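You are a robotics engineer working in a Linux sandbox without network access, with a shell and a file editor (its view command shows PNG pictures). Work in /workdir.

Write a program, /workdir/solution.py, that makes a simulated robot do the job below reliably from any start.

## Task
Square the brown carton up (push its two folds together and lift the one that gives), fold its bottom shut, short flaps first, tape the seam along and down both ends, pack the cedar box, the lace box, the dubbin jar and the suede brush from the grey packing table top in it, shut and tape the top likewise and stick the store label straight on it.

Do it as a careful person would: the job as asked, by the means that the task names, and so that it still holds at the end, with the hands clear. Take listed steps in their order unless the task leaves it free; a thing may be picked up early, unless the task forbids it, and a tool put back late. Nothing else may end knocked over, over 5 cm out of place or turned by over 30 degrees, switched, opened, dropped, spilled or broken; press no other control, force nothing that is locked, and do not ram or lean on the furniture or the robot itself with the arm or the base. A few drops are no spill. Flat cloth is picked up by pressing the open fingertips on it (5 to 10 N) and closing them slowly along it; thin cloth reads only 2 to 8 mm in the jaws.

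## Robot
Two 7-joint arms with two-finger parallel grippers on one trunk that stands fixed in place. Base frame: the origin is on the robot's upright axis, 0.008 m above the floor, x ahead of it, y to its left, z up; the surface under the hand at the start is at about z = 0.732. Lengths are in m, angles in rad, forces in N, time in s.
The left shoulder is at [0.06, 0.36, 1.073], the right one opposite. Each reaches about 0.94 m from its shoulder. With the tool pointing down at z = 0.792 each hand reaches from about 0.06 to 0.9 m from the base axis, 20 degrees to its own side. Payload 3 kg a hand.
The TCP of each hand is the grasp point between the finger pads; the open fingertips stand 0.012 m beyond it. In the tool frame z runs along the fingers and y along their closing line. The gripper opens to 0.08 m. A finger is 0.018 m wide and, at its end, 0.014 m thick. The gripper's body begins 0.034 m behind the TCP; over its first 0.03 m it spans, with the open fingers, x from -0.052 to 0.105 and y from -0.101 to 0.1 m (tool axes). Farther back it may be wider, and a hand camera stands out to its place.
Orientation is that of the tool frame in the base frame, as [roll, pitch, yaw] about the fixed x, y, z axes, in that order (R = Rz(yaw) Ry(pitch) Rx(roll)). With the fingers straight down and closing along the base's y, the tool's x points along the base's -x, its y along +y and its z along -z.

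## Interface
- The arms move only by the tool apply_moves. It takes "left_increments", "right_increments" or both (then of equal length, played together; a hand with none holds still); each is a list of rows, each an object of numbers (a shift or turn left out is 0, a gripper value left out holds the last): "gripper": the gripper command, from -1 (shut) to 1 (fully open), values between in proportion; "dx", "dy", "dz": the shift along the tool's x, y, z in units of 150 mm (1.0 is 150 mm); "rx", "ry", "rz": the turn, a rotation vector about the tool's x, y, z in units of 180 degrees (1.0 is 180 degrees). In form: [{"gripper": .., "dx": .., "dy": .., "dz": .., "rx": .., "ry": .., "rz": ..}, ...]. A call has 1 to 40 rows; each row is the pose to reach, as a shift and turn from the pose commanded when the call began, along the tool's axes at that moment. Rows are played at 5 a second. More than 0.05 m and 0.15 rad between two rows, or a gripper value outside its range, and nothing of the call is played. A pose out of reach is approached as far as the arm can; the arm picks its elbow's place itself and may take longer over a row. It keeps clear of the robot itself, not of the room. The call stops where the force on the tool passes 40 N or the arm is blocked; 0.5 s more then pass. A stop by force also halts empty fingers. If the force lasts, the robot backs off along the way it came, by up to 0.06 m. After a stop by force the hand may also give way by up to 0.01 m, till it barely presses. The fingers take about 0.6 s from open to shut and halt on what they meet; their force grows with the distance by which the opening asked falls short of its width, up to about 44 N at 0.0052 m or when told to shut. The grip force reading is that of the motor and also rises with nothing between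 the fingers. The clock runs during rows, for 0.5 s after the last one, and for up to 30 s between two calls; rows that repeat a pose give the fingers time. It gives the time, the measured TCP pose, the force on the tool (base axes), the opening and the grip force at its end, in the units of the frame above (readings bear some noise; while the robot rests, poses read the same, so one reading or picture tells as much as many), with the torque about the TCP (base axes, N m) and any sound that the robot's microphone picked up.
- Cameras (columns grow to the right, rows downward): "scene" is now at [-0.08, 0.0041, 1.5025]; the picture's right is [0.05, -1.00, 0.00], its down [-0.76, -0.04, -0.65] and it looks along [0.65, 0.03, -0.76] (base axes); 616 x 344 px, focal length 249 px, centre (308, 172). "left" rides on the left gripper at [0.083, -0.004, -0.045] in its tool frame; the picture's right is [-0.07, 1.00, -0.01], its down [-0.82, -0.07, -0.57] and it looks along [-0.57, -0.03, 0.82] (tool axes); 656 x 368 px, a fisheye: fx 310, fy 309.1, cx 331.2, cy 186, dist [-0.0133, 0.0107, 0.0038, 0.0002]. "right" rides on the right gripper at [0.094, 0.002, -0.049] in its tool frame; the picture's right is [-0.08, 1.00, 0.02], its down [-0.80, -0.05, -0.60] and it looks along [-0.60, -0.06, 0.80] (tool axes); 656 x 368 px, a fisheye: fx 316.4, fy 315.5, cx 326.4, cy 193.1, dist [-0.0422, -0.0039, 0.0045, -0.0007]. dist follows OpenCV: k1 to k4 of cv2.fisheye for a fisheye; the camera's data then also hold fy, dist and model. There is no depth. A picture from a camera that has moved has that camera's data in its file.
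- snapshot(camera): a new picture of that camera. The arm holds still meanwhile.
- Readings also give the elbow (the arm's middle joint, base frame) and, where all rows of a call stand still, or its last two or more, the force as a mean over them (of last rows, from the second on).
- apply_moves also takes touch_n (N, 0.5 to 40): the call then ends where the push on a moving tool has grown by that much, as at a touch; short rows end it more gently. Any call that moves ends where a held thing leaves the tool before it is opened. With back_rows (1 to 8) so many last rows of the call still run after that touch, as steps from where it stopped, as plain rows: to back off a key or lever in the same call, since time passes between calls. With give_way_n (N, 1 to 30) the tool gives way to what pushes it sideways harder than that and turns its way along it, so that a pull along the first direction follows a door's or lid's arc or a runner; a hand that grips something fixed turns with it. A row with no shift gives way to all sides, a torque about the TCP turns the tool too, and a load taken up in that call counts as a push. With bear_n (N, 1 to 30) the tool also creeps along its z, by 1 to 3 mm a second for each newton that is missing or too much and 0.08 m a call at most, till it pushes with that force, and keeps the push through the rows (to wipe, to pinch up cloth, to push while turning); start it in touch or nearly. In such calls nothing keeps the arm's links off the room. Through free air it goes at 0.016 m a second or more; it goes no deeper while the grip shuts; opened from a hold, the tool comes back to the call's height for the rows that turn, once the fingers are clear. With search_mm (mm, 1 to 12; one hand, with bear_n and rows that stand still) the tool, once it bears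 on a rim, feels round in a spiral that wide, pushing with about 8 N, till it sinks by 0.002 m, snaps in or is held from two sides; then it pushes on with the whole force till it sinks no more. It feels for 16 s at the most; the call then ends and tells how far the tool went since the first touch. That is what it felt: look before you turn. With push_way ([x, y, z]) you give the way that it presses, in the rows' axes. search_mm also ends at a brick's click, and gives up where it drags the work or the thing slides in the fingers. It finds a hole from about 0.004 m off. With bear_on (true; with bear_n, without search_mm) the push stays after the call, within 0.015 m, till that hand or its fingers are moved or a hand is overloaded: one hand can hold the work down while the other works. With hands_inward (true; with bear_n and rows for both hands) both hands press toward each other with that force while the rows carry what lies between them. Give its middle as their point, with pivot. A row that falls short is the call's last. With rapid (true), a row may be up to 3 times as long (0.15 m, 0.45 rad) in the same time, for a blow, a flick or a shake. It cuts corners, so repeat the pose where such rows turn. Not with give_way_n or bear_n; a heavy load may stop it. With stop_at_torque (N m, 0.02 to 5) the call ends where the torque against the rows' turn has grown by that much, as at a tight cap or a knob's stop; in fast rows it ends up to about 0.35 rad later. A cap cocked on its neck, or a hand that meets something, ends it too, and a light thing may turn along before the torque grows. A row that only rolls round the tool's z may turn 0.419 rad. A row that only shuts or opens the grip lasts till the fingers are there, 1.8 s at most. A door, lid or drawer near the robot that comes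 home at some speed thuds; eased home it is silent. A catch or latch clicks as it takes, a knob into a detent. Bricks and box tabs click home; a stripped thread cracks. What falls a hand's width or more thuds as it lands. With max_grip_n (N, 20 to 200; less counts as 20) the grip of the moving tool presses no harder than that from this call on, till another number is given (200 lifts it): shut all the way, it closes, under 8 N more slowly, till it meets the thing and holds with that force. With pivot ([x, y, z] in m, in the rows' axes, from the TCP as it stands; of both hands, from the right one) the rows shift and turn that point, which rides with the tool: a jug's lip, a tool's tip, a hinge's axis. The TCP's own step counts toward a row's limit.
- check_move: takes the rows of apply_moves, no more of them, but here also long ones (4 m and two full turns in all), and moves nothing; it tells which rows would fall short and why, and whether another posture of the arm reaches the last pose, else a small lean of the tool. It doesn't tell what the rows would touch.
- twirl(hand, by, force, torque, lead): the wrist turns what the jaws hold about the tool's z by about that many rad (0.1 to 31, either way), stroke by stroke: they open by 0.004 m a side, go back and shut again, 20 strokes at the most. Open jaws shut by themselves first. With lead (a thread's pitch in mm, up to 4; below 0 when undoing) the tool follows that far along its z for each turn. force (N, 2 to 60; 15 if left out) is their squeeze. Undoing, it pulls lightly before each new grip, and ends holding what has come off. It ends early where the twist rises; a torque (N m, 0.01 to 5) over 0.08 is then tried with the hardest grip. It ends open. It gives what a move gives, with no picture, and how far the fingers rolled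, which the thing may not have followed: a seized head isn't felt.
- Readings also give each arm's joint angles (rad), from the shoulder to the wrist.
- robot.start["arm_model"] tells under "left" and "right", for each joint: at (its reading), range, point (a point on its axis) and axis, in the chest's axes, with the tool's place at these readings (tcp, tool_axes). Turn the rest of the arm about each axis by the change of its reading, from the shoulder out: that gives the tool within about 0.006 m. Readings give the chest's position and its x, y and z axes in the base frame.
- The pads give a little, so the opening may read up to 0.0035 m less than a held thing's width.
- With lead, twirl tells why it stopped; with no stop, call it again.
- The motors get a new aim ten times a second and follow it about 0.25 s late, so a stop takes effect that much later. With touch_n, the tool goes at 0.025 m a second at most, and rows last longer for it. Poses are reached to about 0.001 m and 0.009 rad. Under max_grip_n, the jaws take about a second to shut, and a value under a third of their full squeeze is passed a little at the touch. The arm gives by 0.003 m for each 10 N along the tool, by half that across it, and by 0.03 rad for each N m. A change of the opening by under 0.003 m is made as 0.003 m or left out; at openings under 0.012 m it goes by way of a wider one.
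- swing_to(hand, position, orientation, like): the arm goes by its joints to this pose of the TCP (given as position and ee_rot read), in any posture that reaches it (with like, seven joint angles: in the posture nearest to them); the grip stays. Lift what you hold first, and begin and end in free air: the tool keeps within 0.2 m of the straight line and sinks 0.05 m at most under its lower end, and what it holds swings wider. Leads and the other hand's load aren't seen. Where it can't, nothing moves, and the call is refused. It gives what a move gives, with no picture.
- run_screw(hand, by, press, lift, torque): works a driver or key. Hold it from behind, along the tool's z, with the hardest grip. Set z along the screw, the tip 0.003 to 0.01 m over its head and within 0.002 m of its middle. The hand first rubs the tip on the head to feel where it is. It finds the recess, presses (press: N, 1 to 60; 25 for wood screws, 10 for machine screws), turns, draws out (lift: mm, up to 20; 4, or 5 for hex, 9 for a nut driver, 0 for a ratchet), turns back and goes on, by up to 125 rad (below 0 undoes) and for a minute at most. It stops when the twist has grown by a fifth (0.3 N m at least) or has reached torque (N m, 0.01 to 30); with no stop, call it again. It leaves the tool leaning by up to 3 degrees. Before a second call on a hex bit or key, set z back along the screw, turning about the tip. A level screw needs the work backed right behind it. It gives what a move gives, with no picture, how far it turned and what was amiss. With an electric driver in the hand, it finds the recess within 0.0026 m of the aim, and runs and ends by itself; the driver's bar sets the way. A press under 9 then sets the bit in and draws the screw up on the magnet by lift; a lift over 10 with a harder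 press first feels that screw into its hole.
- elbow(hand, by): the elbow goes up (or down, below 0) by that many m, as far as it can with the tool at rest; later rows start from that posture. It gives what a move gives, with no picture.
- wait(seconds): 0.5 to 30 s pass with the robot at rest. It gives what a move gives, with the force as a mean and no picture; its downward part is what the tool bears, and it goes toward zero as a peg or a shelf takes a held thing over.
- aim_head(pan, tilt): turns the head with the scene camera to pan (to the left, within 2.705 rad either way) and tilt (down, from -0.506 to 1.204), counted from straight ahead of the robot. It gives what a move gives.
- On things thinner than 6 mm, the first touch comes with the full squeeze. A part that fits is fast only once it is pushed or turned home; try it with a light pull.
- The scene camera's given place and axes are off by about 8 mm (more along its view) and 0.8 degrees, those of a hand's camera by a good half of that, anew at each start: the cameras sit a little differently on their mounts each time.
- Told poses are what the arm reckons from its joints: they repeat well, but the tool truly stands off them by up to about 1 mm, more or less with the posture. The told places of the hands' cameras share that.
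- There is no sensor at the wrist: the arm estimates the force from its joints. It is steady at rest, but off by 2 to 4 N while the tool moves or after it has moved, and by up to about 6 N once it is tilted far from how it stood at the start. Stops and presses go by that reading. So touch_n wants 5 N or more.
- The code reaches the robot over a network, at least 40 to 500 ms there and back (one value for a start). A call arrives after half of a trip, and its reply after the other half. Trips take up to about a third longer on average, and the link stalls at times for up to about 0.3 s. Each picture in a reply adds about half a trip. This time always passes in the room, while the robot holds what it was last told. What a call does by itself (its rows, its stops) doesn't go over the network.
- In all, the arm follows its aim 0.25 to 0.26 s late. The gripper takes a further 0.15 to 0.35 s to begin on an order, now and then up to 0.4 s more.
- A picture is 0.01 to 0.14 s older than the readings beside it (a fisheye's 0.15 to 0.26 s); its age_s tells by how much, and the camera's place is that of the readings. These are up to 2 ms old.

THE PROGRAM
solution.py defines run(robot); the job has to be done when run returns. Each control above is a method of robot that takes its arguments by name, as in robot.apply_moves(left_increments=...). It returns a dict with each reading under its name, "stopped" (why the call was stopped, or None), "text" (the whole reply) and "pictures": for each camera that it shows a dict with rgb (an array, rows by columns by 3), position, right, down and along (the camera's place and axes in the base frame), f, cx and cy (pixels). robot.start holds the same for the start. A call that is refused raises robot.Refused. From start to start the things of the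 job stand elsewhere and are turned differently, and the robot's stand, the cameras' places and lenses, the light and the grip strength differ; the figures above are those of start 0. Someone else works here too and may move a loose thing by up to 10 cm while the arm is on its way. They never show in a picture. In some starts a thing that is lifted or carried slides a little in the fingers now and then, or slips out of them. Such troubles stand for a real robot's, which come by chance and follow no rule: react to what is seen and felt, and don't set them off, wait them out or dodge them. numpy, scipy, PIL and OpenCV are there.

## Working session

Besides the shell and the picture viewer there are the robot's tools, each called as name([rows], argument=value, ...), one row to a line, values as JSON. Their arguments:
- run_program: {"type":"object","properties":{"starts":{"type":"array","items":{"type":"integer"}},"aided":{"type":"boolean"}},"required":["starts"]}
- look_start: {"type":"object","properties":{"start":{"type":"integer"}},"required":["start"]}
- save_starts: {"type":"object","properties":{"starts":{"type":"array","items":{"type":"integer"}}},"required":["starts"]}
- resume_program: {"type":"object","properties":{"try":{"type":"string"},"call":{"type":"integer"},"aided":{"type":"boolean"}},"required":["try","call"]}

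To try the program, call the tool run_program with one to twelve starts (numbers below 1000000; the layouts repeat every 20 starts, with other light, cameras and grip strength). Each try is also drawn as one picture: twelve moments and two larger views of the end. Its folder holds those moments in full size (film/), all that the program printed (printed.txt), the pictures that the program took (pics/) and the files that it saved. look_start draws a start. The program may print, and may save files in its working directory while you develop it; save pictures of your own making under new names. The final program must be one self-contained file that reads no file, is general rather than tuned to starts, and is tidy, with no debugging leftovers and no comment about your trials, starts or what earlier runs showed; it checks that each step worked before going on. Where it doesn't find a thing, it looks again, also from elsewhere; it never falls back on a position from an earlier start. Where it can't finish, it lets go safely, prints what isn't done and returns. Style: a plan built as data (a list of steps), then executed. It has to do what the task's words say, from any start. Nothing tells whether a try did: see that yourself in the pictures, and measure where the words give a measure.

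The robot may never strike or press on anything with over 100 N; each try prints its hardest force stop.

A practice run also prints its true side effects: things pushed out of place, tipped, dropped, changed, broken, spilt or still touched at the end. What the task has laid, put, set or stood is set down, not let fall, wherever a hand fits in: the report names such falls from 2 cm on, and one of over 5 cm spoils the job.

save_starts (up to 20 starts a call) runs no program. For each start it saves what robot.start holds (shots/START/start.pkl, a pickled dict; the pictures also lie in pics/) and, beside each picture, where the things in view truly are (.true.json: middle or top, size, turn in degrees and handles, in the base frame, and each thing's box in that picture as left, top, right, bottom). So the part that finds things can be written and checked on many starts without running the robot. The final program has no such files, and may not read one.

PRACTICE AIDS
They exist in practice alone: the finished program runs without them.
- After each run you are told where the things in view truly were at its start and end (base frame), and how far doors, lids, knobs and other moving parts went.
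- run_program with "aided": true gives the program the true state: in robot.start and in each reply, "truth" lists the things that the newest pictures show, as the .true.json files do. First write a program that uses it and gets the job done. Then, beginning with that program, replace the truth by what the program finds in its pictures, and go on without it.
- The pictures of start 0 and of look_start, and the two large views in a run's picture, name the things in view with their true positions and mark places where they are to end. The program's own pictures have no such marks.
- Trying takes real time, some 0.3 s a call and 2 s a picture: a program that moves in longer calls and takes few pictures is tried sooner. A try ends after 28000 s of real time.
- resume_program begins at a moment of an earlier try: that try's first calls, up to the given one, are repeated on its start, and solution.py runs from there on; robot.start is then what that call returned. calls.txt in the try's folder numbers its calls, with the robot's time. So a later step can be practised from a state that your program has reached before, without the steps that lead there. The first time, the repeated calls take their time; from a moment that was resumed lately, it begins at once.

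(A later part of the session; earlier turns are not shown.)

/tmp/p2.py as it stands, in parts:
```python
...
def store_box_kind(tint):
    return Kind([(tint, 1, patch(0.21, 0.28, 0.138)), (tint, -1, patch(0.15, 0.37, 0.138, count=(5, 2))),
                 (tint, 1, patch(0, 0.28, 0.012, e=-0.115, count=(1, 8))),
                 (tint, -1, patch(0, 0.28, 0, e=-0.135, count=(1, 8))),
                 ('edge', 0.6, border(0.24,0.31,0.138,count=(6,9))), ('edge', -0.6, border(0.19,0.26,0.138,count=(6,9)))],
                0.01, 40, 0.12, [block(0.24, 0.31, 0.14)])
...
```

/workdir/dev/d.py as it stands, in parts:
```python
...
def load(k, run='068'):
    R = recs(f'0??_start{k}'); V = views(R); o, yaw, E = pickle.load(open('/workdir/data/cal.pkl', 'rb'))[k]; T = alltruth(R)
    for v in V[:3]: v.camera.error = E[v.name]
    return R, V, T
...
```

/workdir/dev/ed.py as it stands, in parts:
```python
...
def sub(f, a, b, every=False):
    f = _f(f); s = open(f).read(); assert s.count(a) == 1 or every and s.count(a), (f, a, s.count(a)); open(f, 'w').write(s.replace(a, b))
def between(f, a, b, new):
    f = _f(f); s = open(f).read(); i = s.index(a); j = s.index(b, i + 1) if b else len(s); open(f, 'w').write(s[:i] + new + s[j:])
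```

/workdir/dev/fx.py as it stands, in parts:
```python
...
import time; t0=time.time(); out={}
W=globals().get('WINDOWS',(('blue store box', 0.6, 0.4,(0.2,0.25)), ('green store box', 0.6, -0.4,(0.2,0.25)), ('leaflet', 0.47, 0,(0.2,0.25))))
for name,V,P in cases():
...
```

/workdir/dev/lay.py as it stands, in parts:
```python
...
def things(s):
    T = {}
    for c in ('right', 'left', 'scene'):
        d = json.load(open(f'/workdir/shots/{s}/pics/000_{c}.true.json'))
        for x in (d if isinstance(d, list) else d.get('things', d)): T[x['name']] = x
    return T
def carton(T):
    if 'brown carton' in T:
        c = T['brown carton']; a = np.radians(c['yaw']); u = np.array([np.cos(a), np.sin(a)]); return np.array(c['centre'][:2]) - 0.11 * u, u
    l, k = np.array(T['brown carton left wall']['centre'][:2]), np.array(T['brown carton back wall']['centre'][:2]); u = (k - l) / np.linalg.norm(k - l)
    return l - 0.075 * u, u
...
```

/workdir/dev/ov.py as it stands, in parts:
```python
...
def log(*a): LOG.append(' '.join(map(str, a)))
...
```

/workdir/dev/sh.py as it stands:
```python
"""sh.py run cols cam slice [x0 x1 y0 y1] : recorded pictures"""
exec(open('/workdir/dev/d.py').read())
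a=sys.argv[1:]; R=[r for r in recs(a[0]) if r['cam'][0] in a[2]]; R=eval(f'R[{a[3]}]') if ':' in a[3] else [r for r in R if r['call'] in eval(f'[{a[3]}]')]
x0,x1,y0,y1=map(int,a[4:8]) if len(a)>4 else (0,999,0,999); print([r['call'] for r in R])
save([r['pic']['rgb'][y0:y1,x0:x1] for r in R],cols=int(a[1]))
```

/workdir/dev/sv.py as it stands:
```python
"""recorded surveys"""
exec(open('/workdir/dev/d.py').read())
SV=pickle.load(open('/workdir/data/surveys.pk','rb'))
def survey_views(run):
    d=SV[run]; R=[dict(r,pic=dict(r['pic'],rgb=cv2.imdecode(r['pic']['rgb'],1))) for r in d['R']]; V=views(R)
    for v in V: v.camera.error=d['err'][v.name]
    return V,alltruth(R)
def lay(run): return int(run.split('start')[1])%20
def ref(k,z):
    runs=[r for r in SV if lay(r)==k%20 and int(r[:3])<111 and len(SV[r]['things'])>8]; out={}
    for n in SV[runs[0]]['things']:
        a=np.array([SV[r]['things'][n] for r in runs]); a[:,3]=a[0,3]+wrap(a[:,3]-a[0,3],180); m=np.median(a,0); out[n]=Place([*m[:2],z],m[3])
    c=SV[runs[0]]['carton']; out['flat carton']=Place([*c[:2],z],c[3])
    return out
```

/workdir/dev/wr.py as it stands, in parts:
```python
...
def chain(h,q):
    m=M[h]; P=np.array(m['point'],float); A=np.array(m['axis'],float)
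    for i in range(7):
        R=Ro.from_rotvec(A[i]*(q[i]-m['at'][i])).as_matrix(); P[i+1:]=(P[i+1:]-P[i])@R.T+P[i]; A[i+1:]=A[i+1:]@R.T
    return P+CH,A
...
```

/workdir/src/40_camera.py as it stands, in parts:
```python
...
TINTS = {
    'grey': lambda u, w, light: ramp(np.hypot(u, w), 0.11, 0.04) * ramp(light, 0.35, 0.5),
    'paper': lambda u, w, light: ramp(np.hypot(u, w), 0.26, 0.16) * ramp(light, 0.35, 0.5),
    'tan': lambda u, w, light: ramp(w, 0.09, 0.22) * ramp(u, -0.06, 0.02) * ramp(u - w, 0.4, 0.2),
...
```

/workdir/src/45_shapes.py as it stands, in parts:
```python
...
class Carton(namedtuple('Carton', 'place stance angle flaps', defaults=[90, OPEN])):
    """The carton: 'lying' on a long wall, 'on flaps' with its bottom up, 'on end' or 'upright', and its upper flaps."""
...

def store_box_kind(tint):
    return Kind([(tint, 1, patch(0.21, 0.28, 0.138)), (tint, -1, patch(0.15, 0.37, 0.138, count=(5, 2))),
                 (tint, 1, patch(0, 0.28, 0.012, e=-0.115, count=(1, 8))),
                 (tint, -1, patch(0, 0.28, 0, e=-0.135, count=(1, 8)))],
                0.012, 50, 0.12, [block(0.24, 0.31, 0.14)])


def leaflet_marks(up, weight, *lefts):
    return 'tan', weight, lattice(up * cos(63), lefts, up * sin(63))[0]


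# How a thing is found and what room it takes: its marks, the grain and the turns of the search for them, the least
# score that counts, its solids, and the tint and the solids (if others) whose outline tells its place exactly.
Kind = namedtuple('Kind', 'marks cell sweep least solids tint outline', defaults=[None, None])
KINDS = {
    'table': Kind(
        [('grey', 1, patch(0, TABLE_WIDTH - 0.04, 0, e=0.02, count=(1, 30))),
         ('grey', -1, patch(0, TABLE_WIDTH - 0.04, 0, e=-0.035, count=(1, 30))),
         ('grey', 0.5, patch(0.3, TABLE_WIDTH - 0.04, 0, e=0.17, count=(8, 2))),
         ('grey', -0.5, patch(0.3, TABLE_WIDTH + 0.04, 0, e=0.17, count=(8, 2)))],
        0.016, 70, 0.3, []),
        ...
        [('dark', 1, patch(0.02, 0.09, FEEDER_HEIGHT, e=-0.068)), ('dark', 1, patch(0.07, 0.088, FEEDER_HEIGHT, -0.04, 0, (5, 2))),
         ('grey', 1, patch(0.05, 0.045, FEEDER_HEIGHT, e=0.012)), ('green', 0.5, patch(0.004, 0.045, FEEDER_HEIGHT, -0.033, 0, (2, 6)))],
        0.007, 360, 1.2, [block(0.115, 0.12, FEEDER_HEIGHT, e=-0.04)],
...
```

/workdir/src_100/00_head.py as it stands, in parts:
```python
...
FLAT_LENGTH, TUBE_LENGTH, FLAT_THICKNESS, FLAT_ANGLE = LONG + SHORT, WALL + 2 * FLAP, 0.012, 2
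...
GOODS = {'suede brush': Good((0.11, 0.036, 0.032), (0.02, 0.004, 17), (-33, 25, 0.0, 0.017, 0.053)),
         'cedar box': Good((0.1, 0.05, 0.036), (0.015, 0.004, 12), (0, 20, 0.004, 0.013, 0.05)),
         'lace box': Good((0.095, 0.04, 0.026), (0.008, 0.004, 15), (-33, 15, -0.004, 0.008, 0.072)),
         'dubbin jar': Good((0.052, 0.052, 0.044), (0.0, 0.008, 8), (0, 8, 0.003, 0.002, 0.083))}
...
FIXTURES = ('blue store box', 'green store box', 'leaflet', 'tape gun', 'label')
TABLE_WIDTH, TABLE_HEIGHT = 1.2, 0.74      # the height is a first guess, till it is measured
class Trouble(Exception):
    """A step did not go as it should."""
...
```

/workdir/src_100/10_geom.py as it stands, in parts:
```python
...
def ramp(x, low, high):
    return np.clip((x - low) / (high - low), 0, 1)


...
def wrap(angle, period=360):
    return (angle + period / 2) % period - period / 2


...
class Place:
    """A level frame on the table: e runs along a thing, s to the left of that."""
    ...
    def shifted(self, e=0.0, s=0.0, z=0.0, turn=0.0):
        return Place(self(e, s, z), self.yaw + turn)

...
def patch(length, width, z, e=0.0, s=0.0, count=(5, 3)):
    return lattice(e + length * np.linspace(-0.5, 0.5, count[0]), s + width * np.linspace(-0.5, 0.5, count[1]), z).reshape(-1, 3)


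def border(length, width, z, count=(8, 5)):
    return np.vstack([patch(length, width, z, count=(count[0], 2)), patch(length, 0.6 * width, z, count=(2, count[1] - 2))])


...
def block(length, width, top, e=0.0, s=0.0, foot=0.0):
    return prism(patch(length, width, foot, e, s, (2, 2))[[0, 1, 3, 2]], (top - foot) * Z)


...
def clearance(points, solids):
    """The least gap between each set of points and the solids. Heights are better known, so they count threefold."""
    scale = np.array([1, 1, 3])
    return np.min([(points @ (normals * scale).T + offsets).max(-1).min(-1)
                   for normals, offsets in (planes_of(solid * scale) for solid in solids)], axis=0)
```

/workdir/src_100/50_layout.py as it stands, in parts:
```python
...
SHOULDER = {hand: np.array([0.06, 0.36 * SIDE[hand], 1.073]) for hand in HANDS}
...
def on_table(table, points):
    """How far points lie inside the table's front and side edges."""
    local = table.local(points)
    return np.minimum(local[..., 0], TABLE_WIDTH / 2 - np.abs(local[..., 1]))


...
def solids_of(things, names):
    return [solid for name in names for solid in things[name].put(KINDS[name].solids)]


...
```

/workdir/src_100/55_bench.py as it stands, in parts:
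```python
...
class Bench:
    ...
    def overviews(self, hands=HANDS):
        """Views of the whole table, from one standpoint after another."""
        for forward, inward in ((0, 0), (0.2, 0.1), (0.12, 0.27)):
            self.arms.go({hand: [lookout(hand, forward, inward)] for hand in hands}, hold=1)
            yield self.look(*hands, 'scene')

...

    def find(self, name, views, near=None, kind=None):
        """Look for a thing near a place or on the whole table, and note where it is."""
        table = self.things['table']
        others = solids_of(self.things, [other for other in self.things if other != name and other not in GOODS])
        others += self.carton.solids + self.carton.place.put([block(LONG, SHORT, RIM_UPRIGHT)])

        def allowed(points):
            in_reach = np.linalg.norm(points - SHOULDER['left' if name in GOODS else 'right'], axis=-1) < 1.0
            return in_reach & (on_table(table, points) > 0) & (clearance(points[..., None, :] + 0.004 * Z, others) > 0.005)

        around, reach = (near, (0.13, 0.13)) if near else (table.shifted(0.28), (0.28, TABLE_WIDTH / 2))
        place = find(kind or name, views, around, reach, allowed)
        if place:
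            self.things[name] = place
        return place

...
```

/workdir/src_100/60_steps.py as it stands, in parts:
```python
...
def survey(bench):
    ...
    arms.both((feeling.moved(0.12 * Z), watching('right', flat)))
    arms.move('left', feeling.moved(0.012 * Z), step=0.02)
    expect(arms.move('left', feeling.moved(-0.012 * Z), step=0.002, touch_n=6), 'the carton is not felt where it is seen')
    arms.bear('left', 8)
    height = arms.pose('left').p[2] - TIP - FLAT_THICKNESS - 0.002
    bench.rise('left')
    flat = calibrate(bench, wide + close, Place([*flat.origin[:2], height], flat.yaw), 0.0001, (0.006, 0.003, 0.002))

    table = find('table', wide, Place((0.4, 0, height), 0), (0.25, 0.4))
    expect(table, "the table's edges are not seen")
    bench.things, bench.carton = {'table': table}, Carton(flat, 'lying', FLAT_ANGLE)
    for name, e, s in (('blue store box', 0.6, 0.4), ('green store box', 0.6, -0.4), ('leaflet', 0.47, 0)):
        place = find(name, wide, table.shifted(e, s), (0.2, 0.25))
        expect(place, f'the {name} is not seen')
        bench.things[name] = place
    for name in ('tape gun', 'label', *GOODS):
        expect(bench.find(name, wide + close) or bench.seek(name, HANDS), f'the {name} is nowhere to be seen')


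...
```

```bash
cd /workdir && grep -n "'grey'" src/* | cut -c1-120; python3 - <<'E'
exec(open('dev/ed.py').read())
sub('40',"""    'grey': lambda u, w, light: ramp(np.hypot(u, w), 0.11, 0.04) * ramp(light, 0.35, 0.5),
""","""    'edge': lambda u, w, light: ramp(sum(ndimage.gaussian_gradient_magnitude(x, 2) for x in (u, w, np.log(light))), 0.008, 0.04),
""")
between('45',"def store_box_kind","def leaflet_marks",'''def store_box_kind(tint):
    return Kind([(tint, 1, patch(0.21, 0.28, 0.138)), (tint, -1, patch(0.15, 0.37, 0.138, count=(5, 2))),
                 (tint, 1, patch(0, 0.28, 0.012, e=-0.115, count=(1, 8))), (tint, -1, patch(0, 0.28, 0, e=-0.135, count=(1, 8))),
                 ('edge', 1, border(0.24, 0.31, 0.138, count=(6, 9))), ('edge', -1, border(0.19, 0.26, 0.138, count=(6, 9)))],
                0.01, 40, 0.35, [block(0.24, 0.31, 0.14)])


def table_brim(inset):
    return np.vstack([patch(0, TABLE_WIDTH - 0.06, 0, e=inset, count=(1, 30)),
                      patch(0.32, TABLE_WIDTH - 2 * inset, 0, e=0.19, count=(12, 2))])


''')
between('45',"    'table': Kind(","    'blue store box'","""    'table': Kind(
        [('edge', 1, table_brim(0)), ('edge', -1, table_brim(0.025)),
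         ('paper', 0.5, table_brim(0.025)), ('paper', -0.3, table_brim(-0.03))],
        0.01, 70, 0.6, []),
""")
sub('45',"('grey', 1, patch(0.05, 0.045","('paper', 1, patch(0.05, 0.045")
between('60',"    table = find('table'","    for name in ('tape gun', 'label', *GOODS)","""    table = bench.find_fixture('table', wide, Place((0.4, 0, height), 0), (0.25, 0.4))
    bench.things, bench.carton = {'table': table}, Carton(flat, 'lying', FLAT_ANGLE)
    for name, e, s, reach in (('blue store box', 0.59, 0.41, 0.09), ('green store box', 0.59, -0.41, 0.09), ('leaflet', 0.47, 0, 0.2)):
        bench.things[name] = bench.find_fixture(name, wide, table.shifted(e, s), (reach, reach))
""")
sub('55',"    def find(self, name, views, near=None, kind=None):",'''    def find_fixture(self, name, first_views, around, reach):
        for views in itertools.chain([first_views], self.overviews()):
            place = find(name, views, around, reach)
            if place:
                return place
        raise Trouble(f'the {name} is nowhere to be seen')

    def find(self, name, views, near=None, kind=None):''')
E
cat dev/ed.py; cat > dev/ft.py <<'E'
"""things over the surveys: the true find, and the best false one"""
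exec(open('/workdir/dev/sv.py').read())
if os.environ.get('PATCH'): exec(open(os.environ['PATCH']).read())
part=int(sys.argv[1]); names=[n for n in ('tape gun','label',*GOODS) if len(sys.argv)<3 or n[:3] in sys.argv[2]]; out=[]
for run in list(SV)[part::2]:
    V,T=survey_views(run); P=ref(lay(run),SV[run]['carton'][2]); c=SV[run]['carton']; carton=Carton(Place(c[:3],c[3]),'lying',FLAT_ANGLE); table=P['table']
    for name in names:
        others=solids_of(P,[o for o in FIXTURES if o!=name and (name in GOODS or o!='label')])+carton.solids
        for false in (0,1):
            def allowed(points):
                in_reach = np.linalg.norm(points - SHOULDER['left' if name in GOODS else 'right'], axis=-1) < 1.0
                return in_reach & (on_table(table, points) > 0) & (clearance(points[..., None, :] + 0.004 * Z, others) > 0.005) & (np.linalg.norm(points-P[name].origin,axis=-1)>0.11*false-1e-9)
            p=find(name,V,table.shifted(0.28),(0.28,0.6),allowed)
            out.append((run,name,false,p and (*p.info,np.linalg.norm(p.origin-P[name].origin),wrap(p.yaw-P[name].yaw,KINDS[name].sweep),*p.origin[:2])))
pickle.dump(out,open(f'/tmp/ft{part}.pk','wb'))
E
cat > dev/ft2.py <<'E'
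import pickle,numpy as np
np.set_printoptions(suppress=True,linewidth=200)
o=sum((pickle.load(open(f'/tmp/ft{k}.pk','rb')) for k in (0,1)),[])
for n in dict.fromkeys(x[1] for x in o):
    t=[x for x in o if x[1]==n and not x[2]]; a=np.array([x[3] for x in t if x[3]])
    print(n,'missed',[x[0] for x in t if not x[3]],'score',np.percentile(a[:,0],[0,5,50]).round(2),'agr',np.percentile(a[:,1],[0,5,50]).round(2),'wrong',[(x[0],np.round(x[3],2)) for x in t if x[3] and (x[3][2]>0.015 or abs(x[3][3])>8)])
    print('    false',[(x[0][-4:],*np.round(x[3],2)[[0,1,4,5]].tolist()) for x in o if x[1]==n and x[2] and x[3]])
E
time (python3 dev/ft.py 0 & python3 dev/ft.py 1; wait); python3 dev/ft2.py
```

```text
src/40_camera.py:5:    'grey': lambda u, w, light: ramp(np.hypot(u, w), 0.11, 0.04) * ramp(light, 0.35, 0.5),
src/45_shapes.py:82:        [('grey', 1, patch(0, TABLE_WIDTH - 0.04, 0, e=0.02, count=(1, 30))),
src/45_shapes.py:83:         ('grey', -1, patch(0, TABLE_WIDTH - 0.04, 0, e=-0.035, count=(1, 30))),
src/45_shapes.py:84:         ('grey', 0.5, patch(0.3, TABLE_WIDTH - 0.04, 0, e=0.17, count=(8, 2))),
src/45_shapes.py:85:         ('grey', -0.5, patch(0.3, TABLE_WIDTH + 0.04, 0, e=0.17, count=(8, 2)))],
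src/45_shapes.py:116:         ('grey', 1, patch(0.05, 0.045, FEEDER_HEIGHT, e=0.012)), ('green', 0.5, patch(0.004, 0.045

import glob
def _f(f): return glob.glob(f'/workdir/src/{f}*')[0] if f[:2].isdigit() else f
def sub(f, a, b, every=False):
    f = _f(f); s = open(f).read(); assert s.count(a) == 1 or every and s.count(a), (f, a, s.count(a)); open(f, 'w').write(s.replace(a, b))
def between(f, a, b, new):
    f = _f(f); s = open(f).read(); i = s.index(a); j = s.index(b, i + 1) if b else len(s); open(f, 'w').write(s[:i] + new + s[j:])
tape gun missed [] score [2.51 2.68 2.83] agr [0.73 0.79 0.85] wrong []
    false []
label missed [] score [2.56 3.04 3.18] agr [0.77 0.85 0.94] wrong []
    false [('t107', 2.89, 0.39, 0.83, -0.43), ('t100', 2.49, 0.34, 0.62, -0.42), ('t108', 2.67, 0.34, 0.66, -0.39), ('t132', 2.73, 0.39, 0.98, -0.31), ('t144', 2.61, 0.35, 0.61, -0.53), ('t148', 2.65, 0.35, 0.66, -0.39), ('t127', 2.74, 0.42, 0.83, -0.46), ('t139', 2.58, 0.34, 0.6, -0.57), ('t147', 2.85, 0.41, 0.83, -0.43)]
suede brush missed [] score [0.7  0.75 0.95] agr [0.59 0.63 0.71] wrong []
    false [('t107', 0.47, 0.42, 0.87, -0.12), ('t113', 0.48, 0.4, 0.84, 0.03), ('t136', 0.5, 0.36, 0.87, -0.01), ('t129', 0.49, 0.34, 0.78, -0.17), ('t135', 0.55, 0.36, 0.87, -0.11), ('t137', 0.46, 0.43, 0.74, 0.05), ('1148', 0.46, 0.43, 0.9, -0.03), ('1194', 0.48, 0.37, 0.55, -0.35)]
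cedar box missed [] score [0.55 0.66 0.73] agr [0.67 0.67 0.81] wrong []
    false []
lace box missed [] score [0.49 0.52 0.68] agr [0.55 0.61 0.69] wrong []
    false []
dubbin jar missed ['096_start139'] score [0.52 0.61 0.8 ] agr [0.66 0.71 0.84] wrong []
    false [('t117', 0.56, 0.41, 0.81, -0.15)]
real	1m43.057s
user	3m16.212s
sys	0m0.545s
```

```bash
cd /workdir && grep -n "^def " src/60_steps.py | tr '\n' ';' | cut -c1-3000; echo; sed -n '/^def pick_up_gun\|^def gun_hold\|^def find_fallen/,/^def turn_over/p' src/60_steps.py | head -5
```

```text
3:def calibrate(bench, views, flat, height_doubt, spans):;11:def slot_depth(views, flat):;17:def survey(bench):;49:def pick_up(bench, hand, name, hold, heights, widths, force):;63:def take(bench, name, grip):;78:def set_down(bench, hand, pose, height=0.25):;87:def carry(bench, name, spot, grip):;94:def stroke(bench, hand, start, end):;102:def drag(bench, name, spot, turn):;107:def move_aside(bench, names, room):;126:def make_room(bench):;136:def slide_carton(bench):;152:def square_up(bench):;177:def stand_on_top(bench):;197:def crease_bottom_short_flaps(bench):;206:def turn_lengthwise(bench):;223:def carton_at_work_place(bench, *guesses):;236:def crease_top_short_flaps(bench):;245:def fold_long_flaps(bench):;269:def fetch_gun(bench):;293:def lower_gun(arms, pose):;300:def return_gun(bench, seat):;312:def see_fallen_gun(bench):;321:def tip_gun_flat(bench, place):;334:def swing_gun(bench, place, side, lean, home, way):;359:def recover_gun(bench):;388:def roll_tape(bench, face, seat):;445:def tape_seen(views, face, points):;457:def tape_seam(bench):;479:def turn_over(bench):;502:def spread_long_flaps(bench):;510:def stow(bench, name):;534:def seen_in_carton(bench, name):;546:def pack(bench, name):;565:def peel_label(bench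):;584:def see_label(bench, spot):;597:def lay_label(bench):;635:def press_label(bench):;647:def withdraw(bench):;
```

```bash
cd /workdir && cat runs/111_start1176/printed.txt | cut -c1-200 | tail; grep -n 'FAIL\|FALLEN\|STEP' runs/111_start1176/log.txt | tail -22 | cut -c1-220; cat src/70_plan.py
```

```text
Trying to tape the bottom: the right hand is empty
Trying to tape the bottom: the hand has no room at the fallen tape gun
Trying to tape the bottom: the hand has no room at the fallen tape gun
Trying to tape the bottom: the hand has no room at the fallen tape gun
Trying to tape the bottom: the hand has no room at the fallen tape gun
Trying to tape the bottom: the hand has no room at the fallen tape gun
Not done: tape the bottom; turn the carton over; bend the long top flaps out; pack the suede brush; pack the cedar box; pack the lace box; pack the dubbin jar; fold the short top flaps; fold the long 
44:STEP 3 square the carton up @45
58:STEP 4 stand it bottom up @62
72:STEP 5 fold the short bottom flaps @79
80:STEP 6 turn the seam toward the robot @90
92:STEP 7 fold the long bottom flaps @105
107:STEP 8 tape the bottom @123
128:FAIL Slipped('the right hand is empty') [2150, 1825, 1772, 353, 340, 401]
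136:STEP 8 tape the bottom @155
142:FALLEN [[0.638, -0.219, 0.777], -6.0, 0]
144:FAIL Trouble('the hand has no room at the fallen tape gun') [2150, 1816, 1740, 65]
151:STEP 8 tape the bottom @173
157:FALLEN [[0.638, -0.219, 0.777], -6.0, 0]
159:FAIL Trouble('the hand has no room at the fallen tape gun') [2150, 1816, 1740, 65]
166:STEP 8 tape the bottom @191
172:FALLEN [[0.638, -0.219, 0.777], -6.0, 0]
174:FAIL Trouble('the hand has no room at the fallen tape gun') [2150, 1816, 1740, 65]
181:STEP 8 tape the bottom @209
187:FALLEN [[0.638, -0.219, 0.777], -6.0, 0]
189:FAIL Trouble('the hand has no room at the fallen tape gun') [2150, 1816, 1740, 65]
196:STEP 8 tape the bottom @227
202:FALLEN [[0.638, -0.219, 0.777], -6.0, 0]
204:FAIL Trouble('the hand has no room at the fallen tape gun') [2150, 1816, 1740, 65]
# ---------------------------------------------------------------- the plan

Step = namedtuple('Step', 'what do arguments', defaults=[()])
PLAN = [
    Step('find the things', survey),
    Step('make room on the table', make_room),
    Step('slide the flat carton clear', slide_carton),
    Step('square the carton up', square_up),
    Step('stand it bottom up', stand_on_top),
    Step('fold the short bottom flaps', crease_bottom_short_flaps),
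    Step('turn the seam toward the robot', turn_lengthwise),
    Step('fold the long bottom flaps', fold_long_flaps),
    Step('tape the bottom', tape_seam),
    Step('turn the carton over', turn_over),
    Step('bend the long top flaps out', spread_long_flaps),
    *(Step(f'pack the {name}', pack, [name]) for name in GOODS),
    Step('fold the short top flaps', crease_top_short_flaps),
    Step('fold the long top flaps', fold_long_flaps),
    Step('tape the top', tape_seam),
    Step('lay the label on', lay_label),
    Step('press the label down', press_label),
    Step('take the hands away', withdraw),
]


def let_go(bench):
    """Take the empty hands clear, then put back what is held. Tells whether all of that worked."""
    arms, worked = bench.arms, True
    empty = [hand for hand in HANDS if not arms.holds[hand]]
    moves = (arms.put_back, arms.back_off, functools.partial(bench.rise, height=0.35), bench.park)
    for move, hand in (*itertools.product(moves, empty), *itertools.product(moves, set(HANDS) - set(empty))):
        try:
            move(hand)
        except Trouble as trouble:
            print(f'While freeing the {hand} hand: {trouble}')
            worked = False
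    return worked


def lay_down(bench, hand):
    """Lower what could not be put back onto whatever is under it, and let go."""
    arms = bench.arms
    if arms.holds[hand]:
        with contextlib.suppress(Trouble):
            arms.shift(hand, (0.03 - bench.things['table'].local(arms.aim[hand].p)[2]) * Z, step=0.005, touch_n=8)
            arms.release(hand, JAW_LIMIT)
            bench.rise(hand)


def attempt(bench, step):
    for _ in range(6):
        try:
            step.do(bench, *step.arguments)
            return True
        except Trouble as trouble:
            print(f'Trying to {step.what}: {trouble}')
        if not any(let_go(bench) for _ in range(4)):
            break
    return False


def run(robot):
    bench = Bench(robot)
    for number, step in enumerate(PLAN):
        if not attempt(bench, step):
            for hand in HANDS:
                lay_down(bench, hand)
            print('Not done:', '; '.join(left.what for left in PLAN[number:]))
            return
    print('The carton is packed, taped and labelled.')
```

```bash
cd /workdir && sed -n 269,478p src/60_steps.py; sed -n '/^def choose_gun\|^def gun_/,$p' src/50_layout.py
```

```text
def fetch_gun(bench):
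    """Take the gun by its handle, with a finger braced against the roll, and rear it up. Returns how it sits in the fingers."""
    arms, things = bench.arms, bench.things
    feeder = solids_of(things, ['label'])

    def seat_at(place):
        gap = min(clearance(rearing_gun(spot.shifted(e), 0).world(hand_points(0.05)), feeder)
                  for spot in (place, bench.gun_place or place) for e in (-0.017, 0.004))
        return GUN_SEAT if gap > 0.006 else HIGH_GUN_SEAT

    def behind_roll(place):
        return rearing_gun(place.shifted(-0.017), 0, seat_at(place)).jaws(0.05)

    pick_up(bench, 'right', 'tape gun', behind_roll, (0.2, 0.1), (0.015, 0.03), 200)
    seat, place = seat_at(things['tape gun']), things['tape gun'].shifted(0.004)
    bench.gun_place = bench.gun_place or things['tape gun']
    arms.release('right', 0.027)
    arms.move('right', rearing_gun(place, 0, seat), step=0.003)
    arms.shut('right')
    arms.holds['right'] = Hold(0.015, lambda: (bench.rise('right', height=0.44), return_gun(bench, seat)))
    arms.move('right', *[rearing_gun(place, share, seat) for share in np.linspace(0.1, 1, 10)], step=0.015, turn=0.1)
    return seat


def lower_gun(arms, pose):
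    """Bring the hanging gun down to a pose from above. Tells by how much it meets something too early, as when it has slid."""
    arms.move('right', pose.moved(0.135 * Z), hold=1)
    touched = arms.move('right', pose, step=0.005, touch_n=8)
    return arms.pose('right').p[2] - pose.p[2] if touched else 0


def return_gun(bench, seat):
    arms, place = bench.arms, bench.gun_place
    early = lower_gun(arms, rearing_gun(place, 1, seat))
    seat = (seat[0] - (early + 0.003) * (early > 0.002), seat[1])
    arms.move('right', *[rearing_gun(place, share, seat) for share in np.linspace(1, 0.02, 11)], step=0.012, turn=0.1)
    arms.move('right', rearing_gun(place, 0, seat), step=0.002, touch_n=10)
    arms.release('right', 0.05)
    bench.things['tape gun'], bench.gun_place = place, None
    arms.shift('right', -0.01 * place.e)
    bench.rise('right')


def see_fallen_gun(bench):
    """The place of a fallen gun's roll, and the gun's proper place too if it lies right side up."""
    views = sum(bench.overviews(['right']), [])
    place = bench.find('tape gun', views, kind='gun on edge') or bench.find('tape gun', views, kind='fallen gun')
    log('FALLEN', [TRUE.get('red tape gun', {}).get(k) for k in ('centre', 'yaw', 'tilt')])  # DEV
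    expect(place, 'the tape gun is nowhere to be seen')
    return place, bench.find('tape gun', views, near=place)


def tip_gun_flat(bench, place):
    """Feel whether the fallen gun stands on edge, and if so tip it toward where there is room. Tells whether it stood."""
    arms, solids, shape = bench.arms, bench.solids_round('tape gun'), wireframe(KINDS['fallen gun'].solids)
    above = dragging('fallen gun', place, dragging_turn('right', 'fallen gun', place, solids)).moved(0.014 * Z)
    bench.descend('right', above.moved(0.065 * Z))
    standing = arms.move('right', above, step=0.004, touch_n=7)
    if standing:
        aside = max((0.08, -0.08), key=lambda s: clearance(place.shifted(s=s).world(shape), solids))
        stroke(bench, 'right', arms.pose('right'), arms.pose('right').moved(aside * place.s))
    bench.rise('right')
    return standing


def swing_gun(bench, place, side, lean, home, way):
    """Lift the fallen gun by the end of its handle till it swings to hang, and lay it at home: as it lay (way 1) or turned over."""
    arms = bench.arms

    def follow(*poses):
        arms.move('right', *[within_reach('right', pose) for pose in poses], step=0.015)

    def at_home(*stage, **options):
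        return at_handle_end(home, way * side, *stage, **options)

    grip = at_handle_end(place, side, lean)
    bench.descend('right', grip.moved(0.05 * Z))
    arms.move('right', grip, step=0.005, touch_n=10)
    expect(0.015 < arms.shut('right') < 0.027, 'the fingers do not get hold of the tape gun')
    follow(*[at_handle_end(place, side, lean * cos(angle), -0.071 - 0.1 * cos(angle), 0.027 + 0.425 * sin(angle))
             for angle in range(15, 91, 15)], at_home(25, -0.03, 0.45), at_home(25, -0.03, 0.32))
    arms.shift('right', -0.08 * Z, step=0.003, touch_n=7)
    length = home.local(arms.pose('right').p)[2]
    follow(*[at_home(max(25 - 1.3 * angle, -30), -0.03 - length * sin(angle), length * cos(angle)) for angle in range(10, 51, 10)],
           at_home(-30, -0.22, 0.12), at_home(-20, up=0.06))
    arms.move('right', at_home(-20, up=0.033), step=0.004, touch_n=10)
    arms.release('right', 0.05)
    bench.rise('right')


def recover_gun(bench):
    """Bring a gun that has slipped from the fingers back to about its place, right side up."""
    home = bench.gun_place.shifted(0.036, GUN_HANDLE_Y)
    solids = bench.solids_round('tape gun') + bench.things['label'].put([block(LABEL_LENGTH, LABEL_WIDTH, FEEDER_HEIGHT)])

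    def grips(place, way, margin):
        sides = [side for side in (-1, 1) if ease('right', at_handle_end(home, way * side, 0, 0, 0.3), solids) > 0]
        return [(side, lean) for lean in (0, -20, 20, -35, 35) for side in sides
                if ease('right', at_handle_end(place, side, lean), solids) > margin]

    for _ in range(7):
        fallen, proper = see_fallen_gun(bench)
        if not proper:
            if tip_gun_flat(bench, fallen):
                continue
            fallen, proper = see_fallen_gun(bench)
        if proper and proper.near(bench.gun_place, 0.04, 20):
            return
        way = 1 if proper else -1
        if grips(fallen, way, 0.004):
            swing_gun(bench, fallen, *grips(fallen, way, 0.004)[0], home, way)
        else:
            clear = choose_drag('right', 'fallen gun', fallen, solids,
                                lambda spot: on_table(bench.things['table'], spot.origin) > 0.07 and grips(spot, way, 0.015))
            expect(clear, 'the hand has no room at the fallen tape gun')
            stroke(bench, 'right', dragging('fallen gun', fallen, clear[1]), dragging('fallen gun', *clear))
    raise Trouble('the tape gun does not lie as it should')


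def roll_tape(bench, face, seat):
    """Roll the tape up the far end, along the seam and down the near end, while the left hand holds the flaps shut."""
    arms, r, end, opening = bench.arms, ROLLER_RADIUS, LONG / 2 + BOARD, bench.arms.width('right')

    def roll(*stages, **options):
        """Tells how far the roller then stands off its aim (along, up)."""
        arms.move('right', *[taping(face, *stage, seat) for stage in stages], **options)
        expect(arms.width('right') < opening + 0.003, 'the gun is caught and twists in the fingers')
        log('ROLL', stages[-1][2], 'aim', (np.array(stages[-1][:2]) * 1000).round(1), 'give', ((face.local(gun_in_hand(arms.pose('right'), seat, GUN_ROLLER))[::2] - stages[-1][:2]) * 1000).round(1))  # DEV
        return face.local(gun_in_hand(arms.pose('right'), seat, GUN_ROLLER))[::2] - stages[-1][:2]

    def press(touch, way, pitch, newtons, give):
        """Press the roller on where it is to touch, judging the force by the arm's give (m per N). Tells how deep it is aimed."""
        def lag(depth):
            return -roll((*np.add(touch, np.multiply(way, depth)), pitch), step=0.004, hold=1) @ way

        free, depth = lag(-0.01), 0.001
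        push = (lag(depth) - free) / give
        for _ in range(3):
            depth += (newtons - push) * give + 0.001 * (push < 2)
            push = (lag(depth) - free) / give
            grip_gives = arms.width('right') > opening + 0.0006
            if push > 0.8 * newtons or grip_gives:
                break
        return depth

    over_seam = taping(face, end - 0.01, r + 0.008, 88, seat)
    arms.move('right', over_seam.moved(0.135 * Z - 0.17 * face.s))
    expect(lower_gun(arms, over_seam) < 0.002, 'the gun has slid in the fingers')
    roll((end + r + 0.02, r + 0.012, 88), (end + r + 0.014, -0.055, 88), step=0.02)
    bench.look('right', 'scene')  # DEV
    depth = press((end + r, -0.055), (-1, 0), 88, 8.5, 0.0011)
    roll((end + r - depth, -0.003, 88), (end + r - 0.003, 0.008, 88), (end + 0.005, r + 0.012, 88), step=0.007)
    depth = press((end - 0.009, r), (0, -1), 88, 13, 0.0003)
    expect(roll((end - 0.009, r - depth, 88))[0] < 0.004, 'the roller slides off the far edge')
    roll((0.02, r - depth, 88), step=0.01, hold=1)
    arms.shift('left', 0.03 * Z, step=0.01)
    arms.shift('left', 0.2 * face.s + 0.05 * Z)
    arms.settle('left')
    roll((-0.045, r - depth, 80), (0.002 - end, r - depth, 72), (-end - 0.01, r + 0.004 - depth, 70), step=0.01)
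    seat = (seat[0] + depth - 0.004, seat[1])
    roll(*[(-end - r - 0.008, r, pitch) for pitch in range(70, 17, -13)], step=0.02)
    arms.move('left', pressing(face, 0.05, 0.2, 0.07, 0.06), pressing(face, 0.05, 0, 0.07, 0.06), pressing(face, 0.05, 0, 0.025, 0.06))
    arms.move('left', pressing(face, 0.05, 0, 0, 0.06), step=0.005)
    arms.bear('left', 18)
    roll((-end - r - 0.012, -0.006, 18), step=0.008)
    depth = press((-end - r, -0.006), (1, 0), 18, 8.5, 0.0005)
    roll((depth + 0.001 - end - r, -0.05, 18), step=0.007, hold=1)
    roll((-end - r - 0.012, -0.05, 18), (-end - r - 0.012, -0.01, 25), (-end - r - 0.012, 0.04, 40), step=0.015)
    arms.shift('left', 0.04 * Z, step=0.015)
    arms.settle('left')
    arms.move('left', watching('left', bench.carton.place))
    roll((-0.08, 0.06, 60), (0.05, 0.07, 80))
    bench.look('right', 'scene')  # DEV
    return seat


def tape_seen(views, face, points):
    """The share of points along the seam where the colour differs from that of the board on both sides."""
    across = np.linspace([-0.046, -0.017, 0.032], [-0.032, 0.017, 0.046], 8)
    differences = []
    for view in views:
        pixels = view.pixels(face.world(np.reshape(points, (-1, 1, 1, 3)) + across[..., None] * Y))
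        colours = np.log(np.median([sample(channel, pixels) for channel in cv2.split(view.rgb)], axis=2))
        differences.append(np.linalg.norm(np.diff(colours), axis=0).min(1) * view.shows(pixels).all((1, 2)))
    log('TAPE', np.max(differences, axis=0).round(2))  # DEV
    return np.mean(np.max(differences, axis=0) > 0.13)


def tape_seam(bench):
    if bench.gun_place:
        recover_gun(bench)
    arms, face = bench.arms, carton_at_work_place(bench, {'flaps': HALF_SHUT}, {'flaps': SHUT}).face
    arms.both((holding_long_flaps(face, 0.1, JAW_LIMIT), lookout('right', 0.12, 0.1)))
    arms.move('left', holding_long_flaps(face, 0.06, JAW_LIMIT))
    arms.move('left', *[holding_long_flaps(face, up, width) for up, width in ((0.02, 0.08), (0.014, 0.065), (0.01, 0.05), (0.006, 0.035))], step=0.008)
    arms.move('left', holding_long_flaps(face, -0.003, 0.035), step=0.003)
    arms.bear('left', 18)
    seat = fetch_gun(bench)
    arms.shift('right', 0.1 * Z)
    return_gun(bench, roll_tape(bench, face, seat))
    face = bench.see_carton({'flaps': SHUT}).face
    arms.both([within_reach(hand, Pose(face(0.135 * side, 0.06 * side, 0.08), pointing(-Z, side * (face.e + 0.25 * face.s))))
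               for hand, side in SIDE.items()], hold=1)
    views = bench.look(*HANDS)
    expect(tape_seen(views, face, patch(LONG - 0.02, 0, 0, count=(17, 1))) > 0.9, 'the seam is not taped all along')
    for view, side in zip(views, (1, -1)):
        down_end = [(side * (LONG / 2 + BOARD), 0, -down) for down in (0.012, 0.02, 0.028, 0.036)]
        expect(tape_seen([view], face, down_end) > 0.9, 'the tape does not run down both ends')
```

```bash
cd /workdir && sed -n 107,144p runs/111_start1176/log.txt | cut -c1-200; python3 dev/sh.py 111_start1176 2 lrs -4:
```

```text
STEP 8 tape the bottom @123
  #124 t237 L1582 l* [0.544 0.305 1.079] F[1 3 1] w79.6 r* [ 0.544 -0.155  1.078] F[-2  0  2] w79.6 
CARTON on flaps [0.544 0.075] 5.5 88.0 [53 90 43 90] agr 0.80 0.65 | true [0.545 0.074 0.875] yaw 5.0 tilt 90 bbf=46 bw=92 fbf=52 ftf=2 lbf=89 lw=88 rbf=89 rw=88
  #128 t243 L1818 l* [0.481 0.07  1.04 ] F[0 2 2] w79.6 r* [ 0.501 -0.37   1.149] F[-1  1  1] w79.6 
  #129 t244 L1819 l* [0.481 0.07  0.999] F[ 1  2 -2] w79.6 r [ 0.502 -0.371  1.149] F[-2  0  2] w79.6 
  #130 t246 L1820 l* [0.481 0.069 0.948] F[-1  2  6] w34.3 r [ 0.501 -0.371  1.149] F[-2  0  2] w79.6 
  #131 t248 L1821 l* [0.482 0.069 0.941] F[ 0  0 10] w33.9 r [ 0.501 -0.371  1.149] F[-2  0  2] w79.6 
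  #132 t250 L1822 l* [0.482 0.069 0.94 ] F[-2  2 18] w33.9 r [ 0.501 -0.371  1.149] F[-2  0  2] w79.6 
  #133 t253 L1410 l [0.482 0.069 0.94 ] F[-1  2 17] w33.9 r* [ 0.588 -0.231  0.99 ] F[0 0 3] w79.6 
FIND tape gun [ 0.638 -0.218 -5.89 ] [2.99 0.78] [-0.  1.]
  #135 t255 L1410 l [0.482 0.069 0.94 ] F[-2  2 17] w33.9 r* [ 0.591 -0.23   0.89 ] F[-1  2 -1] w79.6 
FIND tape gun [ 0.637 -0.218 -5.761] [2.85 0.58] [-1.  1.]
  #137 t257 L1411 l [0.482 0.068 0.94 ] F[-3  2 17] w33.9 r* [ 0.591 -0.23   0.826] F[-3  0  2] w49.5 
  #138 t259 L1412 l [0.482 0.068 0.94 ] F[-3  3 18] w33.9 r* [ 0.59  -0.23   0.789] F[0 0 2] w49.5 
  #139 t261 L1413 l [0.482 0.068 0.94 ] F[-3  3 18] w33.9 r* [ 0.59 -0.23  0.79] F[ 0 -1  2] w21.8 
  #140 t263 L1642 l [0.482 0.068 0.94 ] F[-3  3 18] w33.9 r* [ 0.59 -0.23  0.79] F[0 0 2] w26.9 
  #141 t265 L1643 l [0.482 0.068 0.94 ] F[-3  3 18] w33.9 r* [ 0.611 -0.232  0.79 ] F[-2  0  2] w26.9 
  #142 t267 L1644 l [0.482 0.068 0.94 ] F[-3  3 18] w33.9 r* [ 0.611 -0.232  0.79 ] F[-2  0  1] w21.8 
  #143 t276 L1646 l [0.482 0.068 0.94 ] F[-3  3 17] w33.9 r* [ 0.521 -0.224  0.935] F[-2 -2  3] w21.8 
  #144 t277 L1824 l [0.482 0.068 0.94 ] F[-2  2 20] w33.9 r* [ 0.52  -0.224  1.035] F[-4 -4  1] w21.8 
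  #145 t280 L1772 l [0.482 0.069 0.94 ] F[-2  2 17] w33.9 r* [ 0.692 -0.095  1.255] F[-2 -1  8] w0.0 stopped in row 8 (right hand): the held thing left the tool; the commanded pose is now the measured
FAIL Slipped('the right hand is empty') [2150, 1825, 1772, 353, 340, 401]
  #149 t282 L0 l* [0.475 0.069 0.973] F[0 0 1] w34.7 r [ 0.692 -0.095  1.255] F[-2 -2  7] w0.0 
  #150 t284 L0 l [0.475 0.069 0.973] F[-1  0  1] w34.7 r* [ 0.696 -0.13   1.26 ] F[-3 -2  7] w0.0 
  #151 t286 L0 l* [0.475 0.069 1.097] F[ 1  1 -1] w34.7 r [ 0.696 -0.13   1.26 ] F[-2 -2  8] w0.0 
  #152 t289 L0 l* [0.379 0.47  1.149] F[0 2 0] w80.0 r [ 0.696 -0.13   1.26 ] F[-2 -2  6] w0.0 
  #153 t290 L0 l [0.38 0.47 1.15] F[ 0  1 -1] w80.0 r [ 0.696 -0.13   1.26 ] F[-2 -2  6] w0.0 
  #154 t295 L0 l [0.38 0.47 1.15] F[-2  1  1] w80.0 r* [ 0.379 -0.469  1.151] F[-1  0 -1] w80.0 
  #155 t297 L0 l [0.38 0.47 1.15] F[-1  2  0] w80.0 r [ 0.38 -0.47  1.15] F[-1  0  1] w80.0 
STEP 8 tape the bottom @155
  #156 t298 L1671 l [0.38 0.47 1.15] F[-2  2  0] w80.0 r* [ 0.38 -0.47  1.15] F[-1  0  1] w80.0 
  #159 t301 L1671 l [0.38 0.47 1.15] F[ 0  2 -1] w80.0 r* [ 0.58  -0.369  1.15 ] F[-1  0  2] w80.0 
  #162 t304 L1671 l [0.38 0.47 1.15] F[0 1 0] w80.0 r* [ 0.499 -0.2    1.15 ] F[-1  1  2] w80.0 
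FIND gun on edge none
FIND fallen gun [  0.877   0.04  106.865] [1.34 0.74] [239. 259.]
FALLEN [[0.638, -0.219, 0.777], -6.0, 0]
FIND tape gun [  0.869  -0.017 109.087] [2.64 0.8 ] [231. 202.]
FAIL Trouble('the hand has no room at the fallen tape gun') [2150, 1816, 1740, 65]
[236, 237, 238, 239]
```

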